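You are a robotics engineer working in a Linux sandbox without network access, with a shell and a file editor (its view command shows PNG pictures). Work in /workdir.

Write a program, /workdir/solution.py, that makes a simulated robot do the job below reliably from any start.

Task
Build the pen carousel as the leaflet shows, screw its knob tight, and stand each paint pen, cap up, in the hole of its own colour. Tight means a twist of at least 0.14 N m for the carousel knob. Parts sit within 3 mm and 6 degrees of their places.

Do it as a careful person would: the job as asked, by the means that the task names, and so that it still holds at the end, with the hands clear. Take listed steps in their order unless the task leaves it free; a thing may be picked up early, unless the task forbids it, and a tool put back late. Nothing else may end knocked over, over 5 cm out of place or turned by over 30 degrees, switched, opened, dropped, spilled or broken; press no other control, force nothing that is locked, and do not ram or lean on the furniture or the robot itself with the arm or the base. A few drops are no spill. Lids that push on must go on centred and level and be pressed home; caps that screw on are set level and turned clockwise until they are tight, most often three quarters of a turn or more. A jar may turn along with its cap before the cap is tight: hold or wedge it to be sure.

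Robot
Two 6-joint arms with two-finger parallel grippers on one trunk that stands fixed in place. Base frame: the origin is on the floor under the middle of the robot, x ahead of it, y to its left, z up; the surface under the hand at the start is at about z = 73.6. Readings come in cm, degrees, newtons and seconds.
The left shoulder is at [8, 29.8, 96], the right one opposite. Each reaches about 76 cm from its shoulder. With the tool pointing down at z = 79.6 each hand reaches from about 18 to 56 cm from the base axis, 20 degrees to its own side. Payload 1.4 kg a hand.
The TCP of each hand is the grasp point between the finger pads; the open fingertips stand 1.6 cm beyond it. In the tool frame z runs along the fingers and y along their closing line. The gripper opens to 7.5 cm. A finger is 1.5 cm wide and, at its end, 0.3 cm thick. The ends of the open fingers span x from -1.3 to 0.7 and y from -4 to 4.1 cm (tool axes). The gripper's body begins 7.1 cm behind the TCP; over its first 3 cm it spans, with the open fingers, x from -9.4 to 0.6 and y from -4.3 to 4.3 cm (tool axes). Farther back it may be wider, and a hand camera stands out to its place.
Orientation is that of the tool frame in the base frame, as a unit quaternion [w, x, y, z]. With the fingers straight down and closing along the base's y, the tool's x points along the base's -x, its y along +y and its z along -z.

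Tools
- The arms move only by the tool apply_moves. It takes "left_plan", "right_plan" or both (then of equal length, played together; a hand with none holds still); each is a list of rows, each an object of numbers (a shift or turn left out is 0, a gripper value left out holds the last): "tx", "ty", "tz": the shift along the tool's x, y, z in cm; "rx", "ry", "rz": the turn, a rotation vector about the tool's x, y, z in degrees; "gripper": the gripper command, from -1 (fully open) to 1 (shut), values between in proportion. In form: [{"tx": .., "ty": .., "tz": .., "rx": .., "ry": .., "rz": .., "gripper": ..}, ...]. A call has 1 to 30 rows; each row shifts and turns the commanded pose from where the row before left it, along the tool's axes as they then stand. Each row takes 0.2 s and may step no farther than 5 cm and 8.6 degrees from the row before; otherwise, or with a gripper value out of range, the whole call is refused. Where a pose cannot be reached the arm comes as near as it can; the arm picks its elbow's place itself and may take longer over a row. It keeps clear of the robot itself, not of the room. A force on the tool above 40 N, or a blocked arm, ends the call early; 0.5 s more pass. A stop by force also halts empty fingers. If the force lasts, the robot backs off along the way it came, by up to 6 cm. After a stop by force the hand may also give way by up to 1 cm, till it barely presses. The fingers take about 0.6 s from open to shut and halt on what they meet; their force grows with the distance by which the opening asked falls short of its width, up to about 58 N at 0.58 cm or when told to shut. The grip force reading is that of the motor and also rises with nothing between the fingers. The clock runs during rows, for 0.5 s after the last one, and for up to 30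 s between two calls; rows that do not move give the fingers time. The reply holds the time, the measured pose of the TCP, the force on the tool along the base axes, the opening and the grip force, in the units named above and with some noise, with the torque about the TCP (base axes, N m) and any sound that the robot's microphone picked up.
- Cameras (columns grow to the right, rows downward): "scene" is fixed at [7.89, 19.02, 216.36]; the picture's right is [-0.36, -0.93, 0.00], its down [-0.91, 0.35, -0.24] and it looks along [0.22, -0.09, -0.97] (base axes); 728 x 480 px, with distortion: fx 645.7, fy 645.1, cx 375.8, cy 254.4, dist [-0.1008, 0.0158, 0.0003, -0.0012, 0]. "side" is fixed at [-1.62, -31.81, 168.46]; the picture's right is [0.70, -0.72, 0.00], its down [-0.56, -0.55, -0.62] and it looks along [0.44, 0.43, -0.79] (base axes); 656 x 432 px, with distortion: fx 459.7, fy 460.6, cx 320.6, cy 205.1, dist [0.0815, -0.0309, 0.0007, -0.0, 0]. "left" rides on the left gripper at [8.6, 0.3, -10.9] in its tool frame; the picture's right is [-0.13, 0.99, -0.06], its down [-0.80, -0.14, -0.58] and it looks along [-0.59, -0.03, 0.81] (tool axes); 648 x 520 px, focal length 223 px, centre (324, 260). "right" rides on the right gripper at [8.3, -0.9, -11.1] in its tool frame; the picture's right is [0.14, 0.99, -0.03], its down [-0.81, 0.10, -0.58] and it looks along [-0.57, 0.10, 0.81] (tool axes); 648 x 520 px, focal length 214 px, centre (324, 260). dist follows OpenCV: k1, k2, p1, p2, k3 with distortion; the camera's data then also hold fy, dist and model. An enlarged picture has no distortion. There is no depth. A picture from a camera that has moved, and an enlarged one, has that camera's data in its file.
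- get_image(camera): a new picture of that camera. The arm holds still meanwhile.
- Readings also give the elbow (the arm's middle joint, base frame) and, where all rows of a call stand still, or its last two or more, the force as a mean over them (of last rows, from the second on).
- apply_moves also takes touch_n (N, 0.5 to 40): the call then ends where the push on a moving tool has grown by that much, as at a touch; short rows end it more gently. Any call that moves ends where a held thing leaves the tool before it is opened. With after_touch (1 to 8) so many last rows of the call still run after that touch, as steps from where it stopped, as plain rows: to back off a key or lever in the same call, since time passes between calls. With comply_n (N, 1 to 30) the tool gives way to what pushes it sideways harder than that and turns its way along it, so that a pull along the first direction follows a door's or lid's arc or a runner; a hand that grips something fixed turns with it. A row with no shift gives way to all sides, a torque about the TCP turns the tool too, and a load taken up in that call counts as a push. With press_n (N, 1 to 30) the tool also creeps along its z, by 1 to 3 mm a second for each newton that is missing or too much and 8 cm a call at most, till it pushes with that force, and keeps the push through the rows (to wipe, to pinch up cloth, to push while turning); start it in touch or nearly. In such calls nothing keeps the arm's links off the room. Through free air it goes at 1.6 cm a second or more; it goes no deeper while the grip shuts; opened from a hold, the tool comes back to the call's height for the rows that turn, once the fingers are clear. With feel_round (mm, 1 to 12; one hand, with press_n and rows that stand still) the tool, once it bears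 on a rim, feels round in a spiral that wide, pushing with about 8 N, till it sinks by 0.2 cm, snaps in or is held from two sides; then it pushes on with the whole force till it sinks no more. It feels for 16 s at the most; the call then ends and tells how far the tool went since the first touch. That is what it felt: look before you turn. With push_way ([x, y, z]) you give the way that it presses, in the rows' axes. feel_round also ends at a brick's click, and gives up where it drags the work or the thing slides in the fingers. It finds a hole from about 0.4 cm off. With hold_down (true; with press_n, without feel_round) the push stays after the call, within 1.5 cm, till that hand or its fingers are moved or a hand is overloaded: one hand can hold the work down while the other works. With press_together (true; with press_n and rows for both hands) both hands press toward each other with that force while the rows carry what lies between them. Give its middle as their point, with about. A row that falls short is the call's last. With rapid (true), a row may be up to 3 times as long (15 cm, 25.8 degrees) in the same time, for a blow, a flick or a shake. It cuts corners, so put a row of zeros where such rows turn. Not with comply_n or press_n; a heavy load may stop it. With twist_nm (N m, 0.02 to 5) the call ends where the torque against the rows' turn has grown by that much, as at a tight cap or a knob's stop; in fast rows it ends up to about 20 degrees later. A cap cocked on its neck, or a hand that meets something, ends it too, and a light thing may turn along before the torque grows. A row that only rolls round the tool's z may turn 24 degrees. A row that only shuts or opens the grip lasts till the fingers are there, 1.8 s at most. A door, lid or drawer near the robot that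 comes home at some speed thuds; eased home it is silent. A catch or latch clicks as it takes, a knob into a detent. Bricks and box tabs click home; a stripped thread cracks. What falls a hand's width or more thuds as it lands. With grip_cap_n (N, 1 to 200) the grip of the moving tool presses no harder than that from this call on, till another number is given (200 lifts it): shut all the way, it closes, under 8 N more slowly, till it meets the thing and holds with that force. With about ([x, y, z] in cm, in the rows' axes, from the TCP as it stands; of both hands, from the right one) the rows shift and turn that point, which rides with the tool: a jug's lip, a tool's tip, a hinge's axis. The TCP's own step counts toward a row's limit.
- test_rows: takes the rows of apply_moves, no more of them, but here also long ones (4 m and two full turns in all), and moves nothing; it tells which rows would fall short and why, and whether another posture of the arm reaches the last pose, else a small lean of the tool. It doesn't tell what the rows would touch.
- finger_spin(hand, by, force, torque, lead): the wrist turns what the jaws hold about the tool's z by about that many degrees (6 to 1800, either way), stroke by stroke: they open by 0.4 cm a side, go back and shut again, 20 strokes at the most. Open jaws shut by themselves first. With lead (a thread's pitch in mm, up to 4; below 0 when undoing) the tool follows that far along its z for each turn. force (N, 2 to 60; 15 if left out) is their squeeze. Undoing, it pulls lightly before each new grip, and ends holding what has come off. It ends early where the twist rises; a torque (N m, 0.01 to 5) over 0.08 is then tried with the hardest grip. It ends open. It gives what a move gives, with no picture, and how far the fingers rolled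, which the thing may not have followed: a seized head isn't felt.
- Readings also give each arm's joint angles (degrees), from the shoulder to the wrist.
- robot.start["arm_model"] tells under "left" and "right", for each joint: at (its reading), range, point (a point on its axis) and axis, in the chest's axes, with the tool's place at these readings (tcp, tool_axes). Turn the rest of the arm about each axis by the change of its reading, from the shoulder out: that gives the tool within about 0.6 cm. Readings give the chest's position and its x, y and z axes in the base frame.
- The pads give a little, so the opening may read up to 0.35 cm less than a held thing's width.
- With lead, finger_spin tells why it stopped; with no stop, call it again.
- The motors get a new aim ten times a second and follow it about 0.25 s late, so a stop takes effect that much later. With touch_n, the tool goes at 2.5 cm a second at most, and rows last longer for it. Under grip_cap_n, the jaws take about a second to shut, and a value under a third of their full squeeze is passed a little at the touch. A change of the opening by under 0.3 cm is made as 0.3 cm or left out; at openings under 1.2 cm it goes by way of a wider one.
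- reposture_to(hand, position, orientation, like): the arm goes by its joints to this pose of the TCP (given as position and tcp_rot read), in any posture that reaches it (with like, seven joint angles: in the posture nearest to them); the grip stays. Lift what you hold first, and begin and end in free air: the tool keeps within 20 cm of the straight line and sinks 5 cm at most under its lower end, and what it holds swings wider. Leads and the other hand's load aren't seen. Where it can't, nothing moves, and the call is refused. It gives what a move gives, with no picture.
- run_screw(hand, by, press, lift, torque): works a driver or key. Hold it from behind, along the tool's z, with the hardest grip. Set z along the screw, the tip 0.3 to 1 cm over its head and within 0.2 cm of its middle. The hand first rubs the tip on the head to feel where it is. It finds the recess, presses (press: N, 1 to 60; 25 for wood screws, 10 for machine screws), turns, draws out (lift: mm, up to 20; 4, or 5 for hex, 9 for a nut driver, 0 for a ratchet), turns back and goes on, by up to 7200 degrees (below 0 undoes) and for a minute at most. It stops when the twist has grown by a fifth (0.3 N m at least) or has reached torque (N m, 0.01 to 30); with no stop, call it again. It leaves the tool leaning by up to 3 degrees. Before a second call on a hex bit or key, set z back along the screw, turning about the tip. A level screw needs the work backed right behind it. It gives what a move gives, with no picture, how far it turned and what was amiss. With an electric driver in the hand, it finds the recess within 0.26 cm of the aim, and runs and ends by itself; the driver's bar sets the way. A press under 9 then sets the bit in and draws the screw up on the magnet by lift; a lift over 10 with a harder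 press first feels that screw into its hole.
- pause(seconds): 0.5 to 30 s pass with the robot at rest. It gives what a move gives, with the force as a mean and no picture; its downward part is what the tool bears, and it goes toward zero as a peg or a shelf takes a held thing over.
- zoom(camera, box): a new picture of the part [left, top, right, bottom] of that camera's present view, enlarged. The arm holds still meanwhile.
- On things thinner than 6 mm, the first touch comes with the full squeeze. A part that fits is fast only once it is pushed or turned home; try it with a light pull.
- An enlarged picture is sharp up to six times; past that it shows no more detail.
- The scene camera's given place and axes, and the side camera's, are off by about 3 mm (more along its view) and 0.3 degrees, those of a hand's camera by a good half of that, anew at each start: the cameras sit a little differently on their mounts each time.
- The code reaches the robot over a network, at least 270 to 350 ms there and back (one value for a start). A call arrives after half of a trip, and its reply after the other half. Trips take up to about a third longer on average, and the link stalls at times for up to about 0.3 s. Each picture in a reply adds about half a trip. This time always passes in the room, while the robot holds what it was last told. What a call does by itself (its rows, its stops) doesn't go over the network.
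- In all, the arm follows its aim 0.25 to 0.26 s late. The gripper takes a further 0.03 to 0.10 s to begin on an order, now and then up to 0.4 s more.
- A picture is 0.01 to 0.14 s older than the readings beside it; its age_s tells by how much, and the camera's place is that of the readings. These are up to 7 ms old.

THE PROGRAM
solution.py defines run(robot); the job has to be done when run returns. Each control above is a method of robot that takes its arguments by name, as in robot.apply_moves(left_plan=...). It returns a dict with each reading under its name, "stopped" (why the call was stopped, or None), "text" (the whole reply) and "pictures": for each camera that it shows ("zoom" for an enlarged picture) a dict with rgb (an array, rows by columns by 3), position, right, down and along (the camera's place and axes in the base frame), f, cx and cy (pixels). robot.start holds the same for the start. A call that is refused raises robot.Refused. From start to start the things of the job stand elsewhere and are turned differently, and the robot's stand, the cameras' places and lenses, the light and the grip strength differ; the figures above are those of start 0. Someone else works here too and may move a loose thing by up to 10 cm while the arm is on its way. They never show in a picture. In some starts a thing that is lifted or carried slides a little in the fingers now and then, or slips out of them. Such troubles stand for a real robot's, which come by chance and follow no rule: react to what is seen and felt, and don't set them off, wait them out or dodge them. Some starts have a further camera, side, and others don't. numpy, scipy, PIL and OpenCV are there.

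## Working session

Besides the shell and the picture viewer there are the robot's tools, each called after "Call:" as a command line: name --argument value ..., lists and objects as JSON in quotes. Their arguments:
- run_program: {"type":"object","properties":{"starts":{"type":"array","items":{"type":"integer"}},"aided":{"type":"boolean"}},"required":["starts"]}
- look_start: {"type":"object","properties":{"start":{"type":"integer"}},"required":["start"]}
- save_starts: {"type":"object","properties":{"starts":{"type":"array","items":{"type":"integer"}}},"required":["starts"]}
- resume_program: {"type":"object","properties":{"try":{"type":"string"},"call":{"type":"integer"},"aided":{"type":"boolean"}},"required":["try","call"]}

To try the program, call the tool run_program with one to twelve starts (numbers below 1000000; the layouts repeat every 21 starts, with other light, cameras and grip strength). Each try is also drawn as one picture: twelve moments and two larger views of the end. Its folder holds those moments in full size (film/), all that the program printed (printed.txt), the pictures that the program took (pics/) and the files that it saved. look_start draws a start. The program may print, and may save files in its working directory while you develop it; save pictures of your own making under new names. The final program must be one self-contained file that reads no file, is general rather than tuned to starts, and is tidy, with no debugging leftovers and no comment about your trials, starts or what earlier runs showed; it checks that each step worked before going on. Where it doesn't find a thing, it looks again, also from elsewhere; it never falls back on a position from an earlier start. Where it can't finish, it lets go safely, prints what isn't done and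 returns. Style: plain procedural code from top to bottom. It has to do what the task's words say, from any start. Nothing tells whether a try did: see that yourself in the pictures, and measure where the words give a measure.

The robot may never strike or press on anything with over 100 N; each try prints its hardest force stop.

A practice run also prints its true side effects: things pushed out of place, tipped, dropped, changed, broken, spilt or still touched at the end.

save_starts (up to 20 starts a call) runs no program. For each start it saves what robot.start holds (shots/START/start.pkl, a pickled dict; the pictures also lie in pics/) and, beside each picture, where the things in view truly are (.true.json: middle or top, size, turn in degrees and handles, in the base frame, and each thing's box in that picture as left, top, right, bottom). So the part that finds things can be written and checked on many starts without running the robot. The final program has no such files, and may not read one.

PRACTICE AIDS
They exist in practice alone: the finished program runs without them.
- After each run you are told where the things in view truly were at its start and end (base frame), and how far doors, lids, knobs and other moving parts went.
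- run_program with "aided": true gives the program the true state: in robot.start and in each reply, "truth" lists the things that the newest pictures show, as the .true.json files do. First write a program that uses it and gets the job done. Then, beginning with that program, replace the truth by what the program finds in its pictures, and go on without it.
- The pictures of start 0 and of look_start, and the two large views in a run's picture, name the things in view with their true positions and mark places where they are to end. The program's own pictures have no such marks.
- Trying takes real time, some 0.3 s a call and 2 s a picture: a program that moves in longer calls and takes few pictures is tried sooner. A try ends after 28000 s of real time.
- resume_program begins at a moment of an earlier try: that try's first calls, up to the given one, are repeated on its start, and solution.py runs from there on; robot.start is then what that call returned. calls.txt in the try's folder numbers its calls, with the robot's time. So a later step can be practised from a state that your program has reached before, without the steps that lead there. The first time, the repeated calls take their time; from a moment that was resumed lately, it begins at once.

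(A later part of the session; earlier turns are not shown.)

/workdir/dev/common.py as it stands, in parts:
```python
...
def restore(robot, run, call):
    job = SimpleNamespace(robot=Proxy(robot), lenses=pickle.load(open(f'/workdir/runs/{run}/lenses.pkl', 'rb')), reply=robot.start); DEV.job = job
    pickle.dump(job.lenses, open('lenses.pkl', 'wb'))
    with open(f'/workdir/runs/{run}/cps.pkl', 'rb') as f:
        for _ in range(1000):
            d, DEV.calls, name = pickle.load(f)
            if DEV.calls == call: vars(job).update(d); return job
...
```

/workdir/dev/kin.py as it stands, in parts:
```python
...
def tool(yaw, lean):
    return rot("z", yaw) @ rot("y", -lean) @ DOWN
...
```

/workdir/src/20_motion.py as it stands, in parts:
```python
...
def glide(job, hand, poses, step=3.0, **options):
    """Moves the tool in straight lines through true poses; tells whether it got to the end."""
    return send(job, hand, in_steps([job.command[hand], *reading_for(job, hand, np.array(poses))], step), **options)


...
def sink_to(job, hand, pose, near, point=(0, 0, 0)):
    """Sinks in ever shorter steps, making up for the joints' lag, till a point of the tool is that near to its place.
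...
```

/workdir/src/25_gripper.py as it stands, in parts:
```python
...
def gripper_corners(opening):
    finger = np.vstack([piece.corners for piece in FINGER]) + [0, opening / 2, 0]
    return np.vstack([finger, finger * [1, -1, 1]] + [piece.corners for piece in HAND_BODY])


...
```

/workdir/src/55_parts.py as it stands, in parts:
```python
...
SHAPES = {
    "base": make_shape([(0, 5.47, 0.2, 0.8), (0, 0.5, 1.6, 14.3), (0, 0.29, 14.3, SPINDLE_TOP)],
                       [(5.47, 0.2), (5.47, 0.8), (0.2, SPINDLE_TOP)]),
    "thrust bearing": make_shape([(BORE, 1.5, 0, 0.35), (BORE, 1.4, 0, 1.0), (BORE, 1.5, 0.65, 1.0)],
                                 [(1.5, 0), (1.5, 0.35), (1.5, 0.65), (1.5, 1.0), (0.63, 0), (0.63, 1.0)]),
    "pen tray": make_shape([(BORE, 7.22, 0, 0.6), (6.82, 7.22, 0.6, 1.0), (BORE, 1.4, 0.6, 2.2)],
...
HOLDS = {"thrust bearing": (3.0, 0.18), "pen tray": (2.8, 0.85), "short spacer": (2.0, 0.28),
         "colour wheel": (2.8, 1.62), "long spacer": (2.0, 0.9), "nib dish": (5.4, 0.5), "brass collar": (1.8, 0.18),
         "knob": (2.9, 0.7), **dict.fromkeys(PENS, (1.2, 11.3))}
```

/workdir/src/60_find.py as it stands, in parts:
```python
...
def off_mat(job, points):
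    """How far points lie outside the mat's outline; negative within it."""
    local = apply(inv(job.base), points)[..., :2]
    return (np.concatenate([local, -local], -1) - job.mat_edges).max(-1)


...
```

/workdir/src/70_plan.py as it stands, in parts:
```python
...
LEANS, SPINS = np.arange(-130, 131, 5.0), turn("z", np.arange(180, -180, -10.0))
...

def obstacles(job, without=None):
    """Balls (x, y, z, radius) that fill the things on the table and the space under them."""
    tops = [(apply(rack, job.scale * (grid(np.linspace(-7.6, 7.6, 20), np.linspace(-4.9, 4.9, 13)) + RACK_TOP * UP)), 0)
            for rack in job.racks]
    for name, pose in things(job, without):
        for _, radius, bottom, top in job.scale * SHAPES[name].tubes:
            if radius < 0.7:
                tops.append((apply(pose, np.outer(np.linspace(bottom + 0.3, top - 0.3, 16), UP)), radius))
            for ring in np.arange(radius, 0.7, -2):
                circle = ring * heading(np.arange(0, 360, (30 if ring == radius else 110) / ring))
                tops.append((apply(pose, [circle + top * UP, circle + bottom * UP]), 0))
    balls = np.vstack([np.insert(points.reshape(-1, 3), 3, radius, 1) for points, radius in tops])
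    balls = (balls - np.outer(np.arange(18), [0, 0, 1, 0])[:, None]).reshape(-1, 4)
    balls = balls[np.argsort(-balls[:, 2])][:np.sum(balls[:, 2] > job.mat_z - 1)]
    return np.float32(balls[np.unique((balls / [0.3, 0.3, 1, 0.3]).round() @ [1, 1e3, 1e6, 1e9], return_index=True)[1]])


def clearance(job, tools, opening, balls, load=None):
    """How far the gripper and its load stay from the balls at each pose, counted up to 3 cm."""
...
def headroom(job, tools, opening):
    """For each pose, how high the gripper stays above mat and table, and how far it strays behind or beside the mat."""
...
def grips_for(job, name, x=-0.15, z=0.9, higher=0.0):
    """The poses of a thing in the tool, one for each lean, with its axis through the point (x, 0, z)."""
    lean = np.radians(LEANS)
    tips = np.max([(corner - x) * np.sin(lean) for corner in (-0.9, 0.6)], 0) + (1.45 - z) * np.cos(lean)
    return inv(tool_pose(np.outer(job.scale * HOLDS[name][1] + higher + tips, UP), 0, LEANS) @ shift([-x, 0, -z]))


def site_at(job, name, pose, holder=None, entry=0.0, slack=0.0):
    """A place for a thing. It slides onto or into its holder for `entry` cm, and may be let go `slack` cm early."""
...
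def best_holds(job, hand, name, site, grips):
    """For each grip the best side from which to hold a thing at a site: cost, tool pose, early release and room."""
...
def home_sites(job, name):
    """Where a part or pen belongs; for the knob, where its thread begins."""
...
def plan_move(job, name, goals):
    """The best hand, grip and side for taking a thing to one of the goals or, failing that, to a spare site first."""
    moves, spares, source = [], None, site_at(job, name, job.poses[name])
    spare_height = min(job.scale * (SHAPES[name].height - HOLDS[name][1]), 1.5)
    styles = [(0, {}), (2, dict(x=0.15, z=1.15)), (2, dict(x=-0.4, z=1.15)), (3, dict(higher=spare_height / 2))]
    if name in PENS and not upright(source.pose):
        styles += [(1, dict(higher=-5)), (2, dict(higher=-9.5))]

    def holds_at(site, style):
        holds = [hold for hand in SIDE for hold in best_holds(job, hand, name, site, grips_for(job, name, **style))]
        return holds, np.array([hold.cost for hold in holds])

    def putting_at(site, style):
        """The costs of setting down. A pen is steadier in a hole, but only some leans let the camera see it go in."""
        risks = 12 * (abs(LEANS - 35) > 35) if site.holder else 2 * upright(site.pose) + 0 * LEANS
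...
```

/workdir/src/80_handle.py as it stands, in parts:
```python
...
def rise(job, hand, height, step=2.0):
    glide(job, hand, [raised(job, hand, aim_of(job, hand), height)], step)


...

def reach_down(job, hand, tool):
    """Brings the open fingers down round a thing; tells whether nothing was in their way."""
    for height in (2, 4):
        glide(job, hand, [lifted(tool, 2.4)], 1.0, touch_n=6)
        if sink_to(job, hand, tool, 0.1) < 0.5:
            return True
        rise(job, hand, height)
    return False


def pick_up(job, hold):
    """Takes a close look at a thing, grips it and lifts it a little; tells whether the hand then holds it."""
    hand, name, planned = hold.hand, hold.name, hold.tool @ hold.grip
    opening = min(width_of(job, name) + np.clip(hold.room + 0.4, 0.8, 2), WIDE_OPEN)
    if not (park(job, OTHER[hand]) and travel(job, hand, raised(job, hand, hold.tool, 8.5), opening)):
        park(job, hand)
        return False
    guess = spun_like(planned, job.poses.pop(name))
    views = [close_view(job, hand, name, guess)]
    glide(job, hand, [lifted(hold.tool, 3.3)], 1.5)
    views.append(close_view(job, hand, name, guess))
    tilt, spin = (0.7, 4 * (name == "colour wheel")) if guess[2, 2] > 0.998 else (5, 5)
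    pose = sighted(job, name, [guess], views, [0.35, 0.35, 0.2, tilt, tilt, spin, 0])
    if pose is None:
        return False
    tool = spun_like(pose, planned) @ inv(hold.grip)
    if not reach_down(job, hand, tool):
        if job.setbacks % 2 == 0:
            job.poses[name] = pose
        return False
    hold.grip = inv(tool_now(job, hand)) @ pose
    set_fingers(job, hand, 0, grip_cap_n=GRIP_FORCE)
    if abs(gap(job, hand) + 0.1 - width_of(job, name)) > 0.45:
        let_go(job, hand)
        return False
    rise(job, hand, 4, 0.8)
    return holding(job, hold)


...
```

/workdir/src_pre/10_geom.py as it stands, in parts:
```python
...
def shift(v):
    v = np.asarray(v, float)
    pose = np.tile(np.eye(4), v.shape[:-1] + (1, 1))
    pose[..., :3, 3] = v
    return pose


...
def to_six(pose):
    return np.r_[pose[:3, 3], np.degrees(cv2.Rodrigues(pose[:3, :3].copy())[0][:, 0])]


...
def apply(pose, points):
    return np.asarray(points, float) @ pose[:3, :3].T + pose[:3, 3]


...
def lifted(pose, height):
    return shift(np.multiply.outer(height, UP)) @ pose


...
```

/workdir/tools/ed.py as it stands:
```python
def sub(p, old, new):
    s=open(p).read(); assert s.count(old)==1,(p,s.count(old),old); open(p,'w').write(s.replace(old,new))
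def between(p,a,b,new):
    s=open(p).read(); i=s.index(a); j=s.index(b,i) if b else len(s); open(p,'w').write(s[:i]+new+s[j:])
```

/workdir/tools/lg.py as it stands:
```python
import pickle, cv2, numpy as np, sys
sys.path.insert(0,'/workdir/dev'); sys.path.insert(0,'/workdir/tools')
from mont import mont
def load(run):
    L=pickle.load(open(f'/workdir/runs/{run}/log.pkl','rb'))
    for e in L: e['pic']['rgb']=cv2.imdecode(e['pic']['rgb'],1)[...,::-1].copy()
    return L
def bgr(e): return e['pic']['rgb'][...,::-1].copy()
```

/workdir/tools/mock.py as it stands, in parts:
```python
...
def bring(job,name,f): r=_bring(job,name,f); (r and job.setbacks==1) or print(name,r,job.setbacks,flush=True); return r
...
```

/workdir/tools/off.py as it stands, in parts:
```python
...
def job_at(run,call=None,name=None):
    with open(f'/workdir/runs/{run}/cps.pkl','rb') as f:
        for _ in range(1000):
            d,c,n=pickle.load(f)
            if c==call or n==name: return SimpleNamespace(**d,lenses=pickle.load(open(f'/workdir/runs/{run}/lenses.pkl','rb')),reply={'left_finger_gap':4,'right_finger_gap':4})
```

```bash
cd /workdir; cat tools/off.py; cat dev/common.py | head -150
```

```text
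import sys,glob,time,pickle; sys.path.insert(0,'/workdir/tools')
import numpy as np
from lg import load,mont
np.set_printoptions(precision=2, suppress=True, linewidth=200)
for _f in sorted(glob.glob('/workdir/'+__import__('os').environ.get('SRC','src')+'/[0-8]*.py')): exec(compile(open(_f).read(),_f,'exec'))
from scipy.spatial.transform import Rotation
def rpose(h,r):
    q=r[h+'_tcp_rot'];P=shift(r[h+'_position']);P[:3,:3]=Rotation.from_quat(list(q[1:])+[q[0]]).as_matrix();return P
def survey_data(i,calibrated=True):
    L=load(f'S{i}');job=SimpleNamespace(mount={'scene':camera_pose(L[0]['pic'])},z=75.,scale=1.)
    for h in SIDE:
        M=[inv(rpose(h,e['read']))@camera_pose(e['pic']) for e in L if e['cam']==h and e['tag']=='cal']
        job.mount[h]=M[0]@to_pose(np.mean([to_six(inv(M[0])@m) for m in M],0))
    V=[];last={'left':75,'right':-75};play={}
    for e in L[1:]:
        c=e['pic'];v=SimpleNamespace(camera=e['cam'],rgb=c['rgb'],pose=camera_pose(c),f=c['f'],centre=np.array([c['cx'],c['cy']])-.5,tag=e['tag'],hands=[],screens=[])
        if v.camera in SIDE:
            h=v.camera;v.joints=arm_joints(h,v.pose@inv(job.mount[h]))
            if e['tag']=='cal': play[h]=np.sign(v.joints[0]-last[h]);last[h]=v.joints[0]
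            v.play=play[h]
        V.append(v)
    T={t['name']:t for t in L[0]['truth']}
    if calibrated:
        u=pickle.load(open(f'/workdir/runs/S{i}/cal.pkl','rb'))
        for v,p in zip(V,view_poses(job,V,u)):
            v.pose=p
            if v.camera in SIDE: v.hands=[(p@inv(job.mount[v.camera]),7.5)]
        job.errors=dict(zip(SIDE,u[:-6].reshape(2,-1)))
    return job,V,T
def views_of(run):
    V=[]
    with open(f'/workdir/runs/{run}/views.pkl','rb') as f:
        try:
            for _ in range(100000):
                d=pickle.load(f);d['rgb']=cv2.imdecode(d['rgb'],1)[...,::-1].copy();d.setdefault('screens',[]);V.append(SimpleNamespace(**d))
        except EOFError: pass
    return V
def B(v): return v.rgb[...,::-1].copy()
def rectify(v,P,a,b,ra,rb,k=40,off=(0,0,0),gamma=0.6):
    A,Bb=np.meshgrid(np.arange(ra[0],ra[1],1/k),np.arange(rb[0],rb[1],1/k))
    pts=np.zeros(A.shape+(3,))+off;pts[...,a]=A;pts[...,b]=Bb
    im=np.uint8(255*(sample(B(v),project(v,apply(P,pts)))/255.)**gamma)
    for x in range(ra[0],ra[1]):
        cv2.putText(im,str(x),(int((x-ra[0])*k),10),0,.4,(0,0,255),1)
        for y in range(rb[0],rb[1]): cv2.circle(im,(int((x-ra[0])*k),int((y-rb[0])*k)),3 if x==y==0 else 1,(0,0,255),-1)
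    for y in range(rb[0],rb[1]): cv2.putText(im,str(y),(0,int((y-rb[0])*k)+4),0,.4,(0,0,255),1)
    return im
def draw(v,shape,pose,scale=1.,im=None,off=0,col=(0,0,255),screens=()):
    im=B(v) if im is None else im
    p,n=outline(shape,sized(pose,scale),altered(v,screens=list(screens) or v.screens))
    for u in project(v,apply(sized(pose,scale),p))+off: cv2.circle(im,(int(u[0]*16),int(u[1]*16)),18,col,-1,cv2.LINE_AA,4)
    return im
def tri(obs):
    A=np.zeros((3,3));b=np.zeros(3)
    for v,u in obs:
        w=rays(v,u);M=np.eye(3)-np.outer(w,w);A+=M;b+=M@v.pose[:3,3]
    p=np.linalg.solve(A,b);return p,np.array([norm(project(v,p)-u) for v,u in obs])
def in_tool(view, tool):
    w = SimpleNamespace(**vars(view)); w.pose = inv(tool) @ view.pose; w.hands = [(inv(tool) @ t, g) for t, g in view.hands]; return w
def job_at(run,call=None,name=None):
    with open(f'/workdir/runs/{run}/cps.pkl','rb') as f:
        for _ in range(1000):
            d,c,n=pickle.load(f)
            if c==call or n==name: return SimpleNamespace(**d,lenses=pickle.load(open(f'/workdir/runs/{run}/lenses.pkl','rb')),reply={'left_finger_gap':4,'right_finger_gap':4})


# ---- dev helpers
import pickle, time, faulthandler, resource, os, traceback
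np.set_printoptions(precision=2, suppress=True, linewidth=200)
try: resource.setrlimit(resource.RLIMIT_CPU, (2500, 2520))
except ValueError: pass
_fh = open('hang.txt', 'w')
def watchdog(seconds): faulthandler.dump_traceback_later(seconds, exit=True, file=_fh)
watchdog(9000)
DEV = SimpleNamespace(calls=0, views=0, truth={}, t0=time.time(), job=None, aim=None)
def log(*a):
    with open('log.txt', 'a') as f: print(f'[{DEV.calls} v{DEV.views - 1}]', *[round(float(x), 2) if isinstance(x, (float, np.floating)) else x for x in a], file=f)
class Proxy:
    def __init__(s, robot): s.r = robot; s.start = robot.start; s.Refused = robot.Refused
    def __getattr__(s, name):
        def call(**kw):
            r = getattr(s.r, name)(**kw); DEV.calls += 1
            for t in r.get('truth') or []: DEV.truth[t['name'].replace(' paint', '')] = dict(t, at=DEV.calls)
            if 'left_position' in r:
                with open('moves.txt', 'a') as f:
                    for h in SIDE:
                        if h + '_plan' in kw or kw.get('hand') == h:
                            more = {k: v for k, v in r.items() if not k.startswith(('left_', 'right_', 'chest')) and k not in ('t', 'text', 'pictures', 'stopped', 'truth') and 'joints allow' not in k}
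                            print(DEV.calls, h[0], len(kw.get(h + '_plan', [])), {k: v for k, v in kw.items() if 'plan' not in k} or '', r[h + '_position'], 'lag', (DEV.job.command[h] - read_pose(r, h))[:3, 3], 'F', r.get(h + '_mean force', r[h + '_force']), 'M', r[h + '_wrist_torque'], 'gap', r[h + '_finger_gap'], r[h + '_gripper_force'], ('miss', apply(read_pose(r, h) @ tool_error(DEV.job, h, read_pose(r, h)), DEV.aim[1]) - apply(*DEV.aim))[1] if DEV.aim else '', r['stopped'] or '', more or '', file=f)
                            if r['stopped'] or more: log('  !!', r['stopped'], more)
            return r
        return call
_take_view = take_view
def take_view(job, camera, box=None):
    view = _take_view(job, camera, box)
    d = dict(vars(view)); d['rgb'] = cv2.imencode('.jpg', view.rgb[..., ::-1], [cv2.IMWRITE_JPEG_QUALITY, 97, cv2.IMWRITE_JPEG_SAMPLING_FACTOR, cv2.IMWRITE_JPEG_SAMPLING_FACTOR_444])[1]; d['tag'] = DEV.calls; d['truth'] = dict(DEV.truth)
    with open('views.pkl', 'ab') as f: pickle.dump(d, f)
    view.index = DEV.views; DEV.views += 1
    return view
def checkpoint(job, name):
    with open('cps.pkl', 'ab') as f: pickle.dump(({k: v for k, v in vars(job).items() if k not in ('robot', 'lenses', 'reply')}, DEV.calls, name), f)
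def restore(robot, run, call):
    job = SimpleNamespace(robot=Proxy(robot), lenses=pickle.load(open(f'/workdir/runs/{run}/lenses.pkl', 'rb')), reply=robot.start); DEV.job = job
    pickle.dump(job.lenses, open('lenses.pkl', 'wb'))
    with open(f'/workdir/runs/{run}/cps.pkl', 'rb') as f:
        for _ in range(1000):
            d, DEV.calls, name = pickle.load(f)
            if DEV.calls == call: vars(job).update(d); return job
def vs_truth(name, pose):
    t = DEV.truth.get(name)
    return f"truth d{middle_of(DEV.job, name, pose) - t['centre']} tilt {t['tilt']}" if t and t['at'] == DEV.calls else ''
def spy(after=None, before=None):
    def deco(name):
        f = globals()[name]
        def g(*a, **k):
            pre = before(*a, **k) if before else None
            r = f(*a, **k)
            if after: after(r, pre, *a, **k)
            return r
        globals()[name] = g
    return deco
def _lean(g): return round(np.degrees(np.arctan2(-g[0, 2], -g[2, 2])))
def _new(job, pre, robot): job.robot = Proxy(robot); DEV.job = job; pickle.dump(job.lenses, open('lenses.pkl', 'wb'))
spy(_new)('new_job')
DEV.fits = []
spy(lambda r, pre, *a, **k: DEV.fits.append(r))('locate')
spy(lambda r, pre, *a: log('bundle miss', r[1], len(a[2])))('adjust_bundle')
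spy(lambda r, pre, job: (checkpoint(job, 'survey'), log('survey', r, r and (to_six(job.base), round(job.scale, 3), job.mat_edges, [n for n in [*SEATS, *PENS] if n not in job.poses]))))('survey')
spy(lambda r, pre, job, n, f: log('done' if r else 'FAILED', n, 'tries', job.setbacks, 'cpu', time.process_time(), 'wall', time.time() - DEV.t0, 'MB', resource.getrusage(0).ru_maxrss // 1000),
    lambda job, n, f: (checkpoint(job, n), log('BRING', n, f.__name__)))('bring')
spy(lambda r, pre, job, n, goals: log(' plan', r[0] and (r[0].hand, _lean(r[0].grip), round(float(r[0].cost), 1), round(float(r[0].room), 1), r[1].holder, r[1].pose[:3, 3])))('plan_move')
def _sighted(r, pre, job, n, guesses, views, spread):
    fit = next((f for f in DEV.fits[-2:] if f.pose is r), DEV.fits[-1]); del DEV.fits[:-6]
    log('  sighted' if r is not None else '  UNSEEN', n, views[-1].camera[0], fit.found, 'moved', middle_of(job, n, fit.pose) - middle_of(job, n, guesses[0]), to_six(inv(guesses[0]) @ fit.pose)[3:], vs_truth(n, fit.pose))
spy(_sighted)('sighted')
spy(lambda r, pre, job, load, view: log('  grip' if load.grip is DEV.fits[-4].pose else '  GRIP', np.array([f.found[0] for f in DEV.fits[-4:]]), np.array([round(f.length, 1) for f in DEV.fits[-4:]]), 'moved', (tool_now(job, load.hand) @ (load.grip - pre))[:3, 3], to_six(load.grip @ inv(pre))[3:], 'gap', gap(job, load.hand), vs_truth(load.name, tool_now(job, load.hand) @ load.grip)), lambda job, load, *a: load.grip)('measure_grip')
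spy(lambda r, pre, job, load, tool: log('  lowered' if r else '  STUCK', DEV.calls - pre, -foot_miss(job, load, tool)), lambda *a: DEV.calls)('lower')
spy(lambda r, pre, job, hand, tool: r or log('  BLOCKED', (tool_now(job, hand) - tool)[:3, 3]))('reach_down')
spy(lambda r, pre, *a, **k: r or log('  NO TRAVEL'))('travel')
spy(lambda r, pre, job, hold: r or log('  NO PICK gap', gap(job, hold.hand)))('pick_up')
spy(lambda r, pre, job, n, thorough: log(' SEARCH', n, thorough, n in job.poses and (job.poses[n][:3, 3], job.poses[n][:3, 2], vs_truth(n, job.poses[n]))), lambda job, n, t: checkpoint(job, 'search'))('search')
spy(lambda r, pre, job, hand, stroke, force: log('  final twist', r, force))('final_twist')
spy(lambda r, pre, job: log('tightened', r, DEV.calls - pre[1]), lambda job: (checkpoint(job, 'tighten'), DEV.calls))('tighten')
spy(lambda r, pre, job: log('  wheel turned', None if r is None else to_six(r)[5]))('follow_wheel')
spy(lambda r, pre, job: (checkpoint(job, 'end'), log('END', r)))('do_job')
def _aim(a): DEV.aim = a
spy(lambda *a, **k: _aim(None), lambda job, hand, pose, near, point=(0, 0, 0): _aim((pose, point)))('sink_to')
spy(lambda *a, **k: _aim(None), lambda job, load, tool: _aim((tool, load.grip[:3, 3])))('lower')
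spy(lambda *a, **k: _aim(None), lambda job, load, tool: _aim((tool, load.grip[:3, 3])))('ease_in')
spy(lambda r, pre, job, load, tool: log('  eased' if r else '  MISSED', DEV.calls - pre, -foot_miss(job, load, tool)), lambda *a: DEV.calls)('ease_in')
import fcntl, ctypes
_lock = open('/tmp/heavy%d.lock' % (os.getpid() % 2), 'w')
def _unlock(*a, **k): ctypes.CDLL('libc.so.6').malloc_trim(0); fcntl.flock(_lock, fcntl.LOCK_UN)
for _n in ('calibrate', 'measure_base', 'find_pens', 'find_parts', 'find_pen', 'plan_move'): spy(_unlock, lambda *a, **k: fcntl.flock(_lock, fcntl.LOCK_EX))(_n)
```

```bash
cd /workdir/tools; export OPENBLAS_NUM_THREADS=1; grep -n "def off_mat" -A8 ../src/*.py; grep -n "mat_edges" ../src/*.py; cat > t81.py <<'E'
from off import *
job=job_at('028_start87',name='search'); n='short spacer'
job.poses[n]=shift([53.47,-22.32,72.94]); job.setbacks=0
print('mat_z',job.mat_z,'off',off_mat(job,job.poses[n][:3,3]), to_six(job.base), [to_six(r) for r in job.racks])
src=site_at(job,n,job.poses[n]); goal=home_sites(job,n)[0]
for st in ({},dict(x=0.15,z=1.15),dict(x=-0.4,z=1.15),dict(higher=0.7),dict(higher=0.95,z=1.15)):
    G=grips_for(job,n,**st); H=best_holds(job,'right',n,src,G); P=best_holds(job,'right',n,goal,G)
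    print(st)
    for l,h,p in zip(LEANS,H,P):
        if h.cost<14:
            c=gripper_corners(2.93); t=c[c[:,2]>0]
            print('  ',l,round(h.cost,1),round(p.cost,1),'room',round(h.room,2),'clear',clearance(job,h.tool[None],2.93,src.balls),'z',h.tool[:3,2],'tips off',off_mat(job,apply(h.tool,t)).min().round(2),'head',headroom(job,h.tool[None],2.93)[0])
E
python3 t81.py
```

```text
../src/60_find.py:27:def off_mat(job, points):
../src/60_find.py-28-    """How far points lie outside the mat's outline; negative within it."""
../src/60_find.py-29-    local = apply(inv(job.base), points)[..., :2]
../src/60_find.py-30-    return (np.concatenate([local, -local], -1) - job.mat_edges).max(-1)
../src/60_find.py-31-
../src/60_find.py-32-
../src/60_find.py-33-def on_table(job, points):
../src/60_find.py-34-    """Which points lie where a thing can come to rest: over the mat or near it, short of the leaflet and the robot."""
../src/60_find.py-35-    x, _, z = np.moveaxis(apply(inv(job.base), points), -1, 0)
../src/60_find.py:30:    return (np.concatenate([local, -local], -1) - job.mat_edges).max(-1)
../src/60_find.py:36:    return (off_mat(job, points) < 14) & (x < job.mat_edges[0] + 3) & (points[..., 0] > 20) & (abs(z - 9) < 10.2)
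../src/60_find.py:55:    behind, left, ahead, right = job.mat_edges + margin
../src/60_find.py:144:    job.mat_edges = np.array([mat_edge(job, views, *side)[1] for side in sides])
../src/70_plan.py:47:    behind, left, ahead, right = job.mat_edges
../src/75_survey.py:126:            job.base, job.mat_edges = job.base @ shift([x, y, 0]), job.mat_edges - [x, y, -x, -y]
mat_z 74.294614718355 off 1.251437693082572 [45.66 19.92 74.29  0.18  0.43  9.3 ] [array([ 45.48,  53.23,  74.38,   0.69,  -0.18, 174.3 ]), array([ 53.08, -13.01,  74.16,   0.69,  -0.19, 175.8 ])]
{}
   35.0 12.5 inf room 0.1 clear [0.18] z [ 0.29  0.5  -0.82] tips off -0.61 head [-0.08]
   40.0 11.6 inf room 0.1 clear [0.81] z [ 0.32  0.56 -0.77] tips off -0.61 head [0.02]
   45.0 11.0 1.7 room 0.1 clear [1.66] z [ 0.35  0.61 -0.71] tips off -0.61 head [0.12]
{'x': 0.15, 'z': 1.15}
   -20.0 12.1 inf room 0.09 clear [0.09] z [ 0.06  0.34 -0.94] tips off 0.15 head [0.2]
   35.0 12.5 inf room 0.1 clear [0.12] z [ 0.29  0.5  -0.82] tips off -0.69 head [-0.08]
   40.0 11.5 inf room 0.1 clear [0.75] z [ 0.32  0.56 -0.77] tips off -0.67 head [0.02]
   45.0 11.0 1.9 room 0.1 clear [1.63] z [ 0.35  0.61 -0.71] tips off -0.64 head [0.12]
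{'x': -0.4, 'z': 1.15}
   35.0 12.5 inf room 0.1 clear [0.42] z [ 0.29  0.5  -0.82] tips off -0.34 head [-0.08]
   40.0 10.7 inf room 0.1 clear [0.69] z [ 0.41  0.49 -0.77] tips off -0.49 head [0.02]
   45.0 10.1 1.2 room 0.1 clear [1.39] z [ 0.45  0.54 -0.71] tips off -0.48 head [0.12]
{'higher': 0.7}
   -40.0 13.7 inf room 0.1 clear [2.16] z [ 0.11  0.63 -0.77] tips off -0.25 head [0.14]
   -35.0 13.2 inf room 0.1 clear [2.07] z [ 0.1   0.56 -0.82] tips off -0.24 head [0.61]
   -30.0 12.7 inf room 0.1 clear [1.99] z [ 0.09  0.49 -0.87] tips off -0.23 head [0.5]
   -25.0 12.2 inf room 0.1 clear [0.9] z [ 0.07  0.42 -0.91] tips off -0.22 head [0.38]
   30.0 12.4 inf room 0.1 clear [0.13] z [ 0.09  0.49 -0.87] tips off -0.23 head [0.5]
   35.0 10.6 inf room 0.1 clear [0.33] z [ 0.29  0.5  -0.82] tips off -0.61 head [0.62]
   40.0 10.8 inf room 0.1 clear [0.83] z [ 0.32  0.56 -0.77] tips off -0.62 head [0.72]
   45.0 11.0 inf room 0.1 clear [1.82] z [ 0.35  0.61 -0.71] tips off -0.61 head [0.82]
   50.0 12.6 0.3 room 0.1 clear [2.21] z [ 0.26  0.72 -0.64] tips off -0.44 head [0.51]
{'higher': 0.95, 'z': 1.15}
   -40.0 13.7 inf room 0.1 clear [2.36] z [ 0.11  0.63 -0.77] tips off -0.09 head [0.39]
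   -35.0 13.2 inf room 0.1 clear [2.17] z [ 0.1   0.56 -0.82] tips off -0.11 head [0.86]
   -30.0 12.7 inf room 0.1 clear [2.2] z [ 0.09  0.49 -0.87] tips off -0.12 head [0.75]
   -25.0 12.3 inf room 0.1 clear [1.17] z [ 0.07  0.42 -0.91] tips off -0.12 head [0.63]
   -20.0 12.1 inf room 0.1 clear [0.14] z [ 0.06  0.34 -0.94] tips off -0.12 head [0.51]
   15.0 8.1 inf room 0.1 clear [0.19] z [ 0.25  0.04 -0.97] tips off -0.53 head [-0.]
   20.0 8.0 inf room 0.1 clear [0.27] z [ 0.34  0.06 -0.94] tips off -0.53 head [0.]
   25.0 8.0 inf room 0.1 clear [0.25] z [ 0.42  0.07 -0.91] tips off -0.53 head [0.]
   30.0 7.9 inf room 0.1 clear [0.18] z [ 0.49  0.09 -0.87] tips off -0.53 head [0.01]
   35.0 7.9 inf room 0.1 clear [0.58] z [ 0.56  0.1  -0.82] tips off -0.53 head [0.01]
   40.0 7.9 inf room 0.1 clear [1.15] z [ 0.63  0.11 -0.77] tips off -0.53 head [0.01]
   45.0 7.9 inf room 0.1 clear [1.17] z [ 0.7   0.12 -0.71] tips off -0.53 head [0.02]
   50.0 8.5 0.2 room 0.1 clear [1.17] z [ 0.72  0.26 -0.64] tips off -0.63 head [0.02]
```

```bash
cd /workdir; cp -r src src_028; cat tools/ed.py; ls dev; cat dev/last.py; cat tools/mk.sh; python3 - <<'E'
import sys; sys.path.insert(0,'tools')
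from ed import *
between('src/80_handle.py','def reach_down','def pick_up','''def reach_down(job, hand, name, tool):
    """Brings the open fingers down round a thing, at the second try round its top at least; tells whether they are."""
    for height, shortfall in ((2, 0.5), (4, grip_depth(job, name) - 0.25)):
        glide(job, hand, [lifted(tool, 2.4)], 1.0, touch_n=6)
        sink_to(job, hand, lifted(tool, 2.1), 0.35)
        if sink_to(job, hand, tool, 0.1) < shortfall:
            return True
        rise(job, hand, height)
    return False


''')
sub('src/80_handle.py','reach_down(job, hand, tool)','reach_down(job, hand, name, tool)')
sub('src/70_plan.py','''def obstacles(''','''def grip_depth(job, name):
    """How far below its top the fingers take a thing, counted up to 1.5 cm."""
    return min(job.scale * (SHAPES[name].height - HOLDS[name][1]), 1.5)


def obstacles(''')
sub('src/70_plan.py','''    spare_height = min(job.scale * (SHAPES[name].height - HOLDS[name][1]), 1.5)
    styles = [(0, {}), (2, dict(x=0.15, z=1.15)), (2, dict(x=-0.4, z=1.15)), (3, dict(higher=spare_height / 2))]
''','''    styles = [(0, {}), (2, dict(x=0.15, z=1.15)), (2, dict(x=-0.4, z=1.15)),
              (3, dict(higher=grip_depth(job, name) / 2))]
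''')
sub('dev/common.py','job, hand, tool: r or log','job, hand, name, tool: r or log')
E
sed -n 10,30p src/80_handle.py; cat src/88_run.py
```

```text
def sub(p, old, new):
    s=open(p).read(); assert s.count(old)==1,(p,s.count(old),old); open(p,'w').write(s.replace(old,new))
def between(p,a,b,new):
    s=open(p).read(); i=s.index(a); j=s.index(b,i) if b else len(s); open(p,'w').write(s[:i]+new+s[j:])
aid.py
build_023.py
common.py
d1.py
e1.py
e10.py
e11.py
e2.py
e3.py
e4.py
e5.py
e6.py
e7.py
e8.py
e9.py
f1.py
kin.py
last.py
_run = run
def run(robot):
    try: _run(robot)
    except Exception: log('CRASH', traceback.format_exc()[-900:])
#!/bin/sh
cd /workdir; cat src/[0-8]*.py dev/common.py "$@" dev/last.py > solution.py; python3 -m py_compile solution.py
    set_fingers(job, hand, gap(job, hand) + wider)
    rise(job, hand, 5)


def reach_down(job, hand, name, tool):
    """Brings the open fingers down round a thing, at the second try round its top at least; tells whether they are."""
    for height, shortfall in ((2, 0.5), (4, grip_depth(job, name) - 0.25)):
        glide(job, hand, [lifted(tool, 2.4)], 1.0, touch_n=6)
        sink_to(job, hand, lifted(tool, 2.1), 0.35)
        if sink_to(job, hand, tool, 0.1) < shortfall:
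            return True
        rise(job, hand, height)
    return False


def pick_up(job, hold):
    """Takes a close look at a thing, grips it and lifts it a little; tells whether the hand then holds it."""
    hand, name, planned = hold.hand, hold.name, hold.tool @ hold.grip
    opening = min(width_of(job, name) + np.clip(hold.room + 0.4, 0.8, 2), WIDE_OPEN)
    if not (park(job, OTHER[hand]) and travel(job, hand, raised(job, hand, hold.tool, 8.5), opening)):
        park(job, hand)


# ---------------------------------------------------------------- the job

def new_job(robot):
    lenses = robot.start["pictures"]
    job = SimpleNamespace(robot=robot, lenses=lenses, joints={}, play=dict.fromkeys(SIDE, 0.0),
                          errors=dict.fromkeys(SIDE, 0 * ERROR_SPREAD), poses={}, racks=[], scale=1.0,
                          mat_z=TABLE_Z + MAT_THICKNESS, setbacks=0)
    job.command = {hand: read_pose(robot.start, hand) for hand in SIDE}
    job.mount = {hand: inv(job.command[hand]) @ camera_pose(lenses[hand]) for hand in SIDE}
    job.mount["scene"] = camera_pose(lenses["scene"])
    job.true_mount = dict(job.mount)
    take_readings(job, robot.start)
    return job


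def do_job(job):
    """Goes through the leaflet's steps; gives what isn't done."""
    if not survey(job):
        return "nothing is built: the base or the pens were not found"
    for name in SEATS:
        if not bring(job, name, home_sites):
            return f"the {name} and all that follows it are not in place"
    if not any((("knob" in job.poses or bring(job, "knob", home_sites)) and tighten(job)) for _ in range(3)):
        return "the knob is not tight and the pens are not in place"
    if not any(all(park(job, hand) for hand in SIDE) and follow_wheel(job) is not None for _ in range(3)):
        return "the wheel's colours were not seen and the pens are not in place"
    pens = PENS
    for _ in range(2):
        pens = [pen for pen in pens if not bring(job, pen, home_sites)]
    return pens and "not in place: " + ", ".join(pens)


def run(robot):
    job = new_job(robot)
    undone = do_job(job)
    if job.racks:
        for hand in SIDE:
            park(job, hand)
    if undone:
        print("Not done:", undone)
    else:
        print("The carousel is built, its knob is tight and the pens stand in their holes.")
```

```bash
cd /workdir; cat dev/f1.py; grep -n "^ *24[3-6]\b" runs/028_start87/calls.txt | cut -c1-150; head -3 runs/028_start87/calls.txt | cut -c1-150; cat > dev/f2.py <<'E'
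def run(robot):
    job = restore(robot, '028_start87', 245)
    job.poses['short spacer'] = shift([53.47, -22.32, 72.94])
    bring(job, 'short spacer', home_sites)
E
tools/mk.sh dev/f2.py; cd tools; export OPENBLAS_NUM_THREADS=1; time python3 mock.py 020_start50 1 1 | tail -3
```

```text
def run(robot):
    job = new_job(robot); R = []
    def rec(h, tag):
        R.append((h, tag, arm_joints(h, job.command[h]), job.joints[h].copy(), job.reply['t'], job.reply[h + '_force'], job.reply[h + '_wrist_torque']))
    for h in SIDE: swing_to(job, h, parked(h))
    for h, s in SIDE.items():
        for point, lean in (([46, -8 * s, 99], 50), ([42, 12 * s, 99], 50)):
            P = tool_pose(point, bearing_of(np.array(point) - shoulder(h)), lean)
            swing_to(job, h, P); rec(h, 'arrive')
            for step, o in ((0.06, {}), (0.15, {}), (0.6, {}), (0.3, dict(touch_n=6))):
                for k in range(9): nudge(job, h, -0.5 * UP, step, **o); rec(h, f'{step}')
                nudge(job, h, 4.5 * UP, 2); rec(h, 'up')
        swing_to(job, h, parked(h))
    pickle.dump(R, open('fr.pkl', 'wb'))
243:243 492.9 s apply_moves
244:244 494.2 s apply_moves
245:245 495.4 s apply_moves
246:246 502.5 s apply_moves
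1 3.6 s apply_moves
2 7.2 s apply_moves
3 7.6 s zoom
grey pen True 5
The carousel is built, its knob is tight and the pens stand in their holes.
calls 824 sum 31477.839999999887 cpu 98.931865642
real	1m39.116s
user	1m36.768s
sys	0m2.296s
```

Call:
resume_program --try "028_start87" --call 245 --aided true

```text
start 87: the program ran to its end; ended at 755 s after 96 calls; force stops 0; side effects: none; picture: runs/029_start87/film.png
truly, at the start (base frame, cm): thrust bearing middle [32.3, 21.9, 75.0], turned -163.0 degrees; pen tray middle [53.3, 5.3, 75.6], turned 58.0 degrees; short spacer middle [53.1, -21.4, 75.3], turned -128.0 degrees; colour wheel middle [46.6, 36.6, 75.9], turned 121.0 degrees; long spacer middle [32.5, 25.9, 75.8], turned -110.0 degrees; nib dish middle [23.9, 26.7, 75.0], turned -125.0 degrees; brass collar middle [33.1, 16.3, 75.0], turned 15.0 degrees; red paint pen middle [40.7, 56.3, 82.1], turned 11.0 degrees; orange paint pen middle [48.4, -10.3, 82.1], turned 112.0 degrees; yellow paint pen middle [59.0, -11.0, 82.1], turned 97.0 degrees; green paint pen middle [58.6, -16.3, 82.1], turned -42.0 degrees; teal paint pen middle [45.5, 50.5, 82.1], turned 7.0 degrees; blue paint pen middle [51.3, 55.3, 82.1], turned -114.0 degrees; purple paint pen middle [48.0, -15.6, 82.1], turned 71.0 degrees; pink paint pen middle [46.0, 55.8, 82.1], turned -126.0 degrees; brown paint pen middle [53.3, -16.0, 82.1], turned 167.0 degrees
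truly, at the end (base frame, cm): thrust bearing middle [46.0, 19.8, 76.7], turned -174.0 degrees; pen tray middle [46.0, 19.8, 78.4], turned 67.0 degrees; short spacer middle [46.0, 19.8, 80.4], turned -46.0 degrees; colour wheel middle [46.6, 36.6, 75.9], turned 121.0 degrees; long spacer middle [32.5, 25.9, 75.8], turned -110.0 degrees; nib dish middle [23.9, 26.6, 75.0], turned -125.0 degrees; brass collar middle [33.1, 16.3, 75.0], turned 15.0 degrees; red paint pen middle [40.7, 56.3, 82.1], turned 11.0 degrees; orange paint pen middle [48.4, -10.3, 82.1], turned 112.0 degrees; yellow paint pen middle [59.0, -11.0, 82.1], turned 97.0 degrees; green paint pen middle [58.6, -16.3, 82.1], turned -42.0 degrees; teal paint pen middle [45.5, 50.5, 82.1], turned 7.0 degrees; blue paint pen middle [51.3, 55.3, 82.1], turned -114.0 degrees; purple paint pen middle [48.0, -15.6, 82.1], turned 71.0 degrees; pink paint pen middle [46.0, 55.8, 82.1], turned -126.0 degrees; brown paint pen middle [53.3, -16.0, 82.1], turned 167.0 degrees
```

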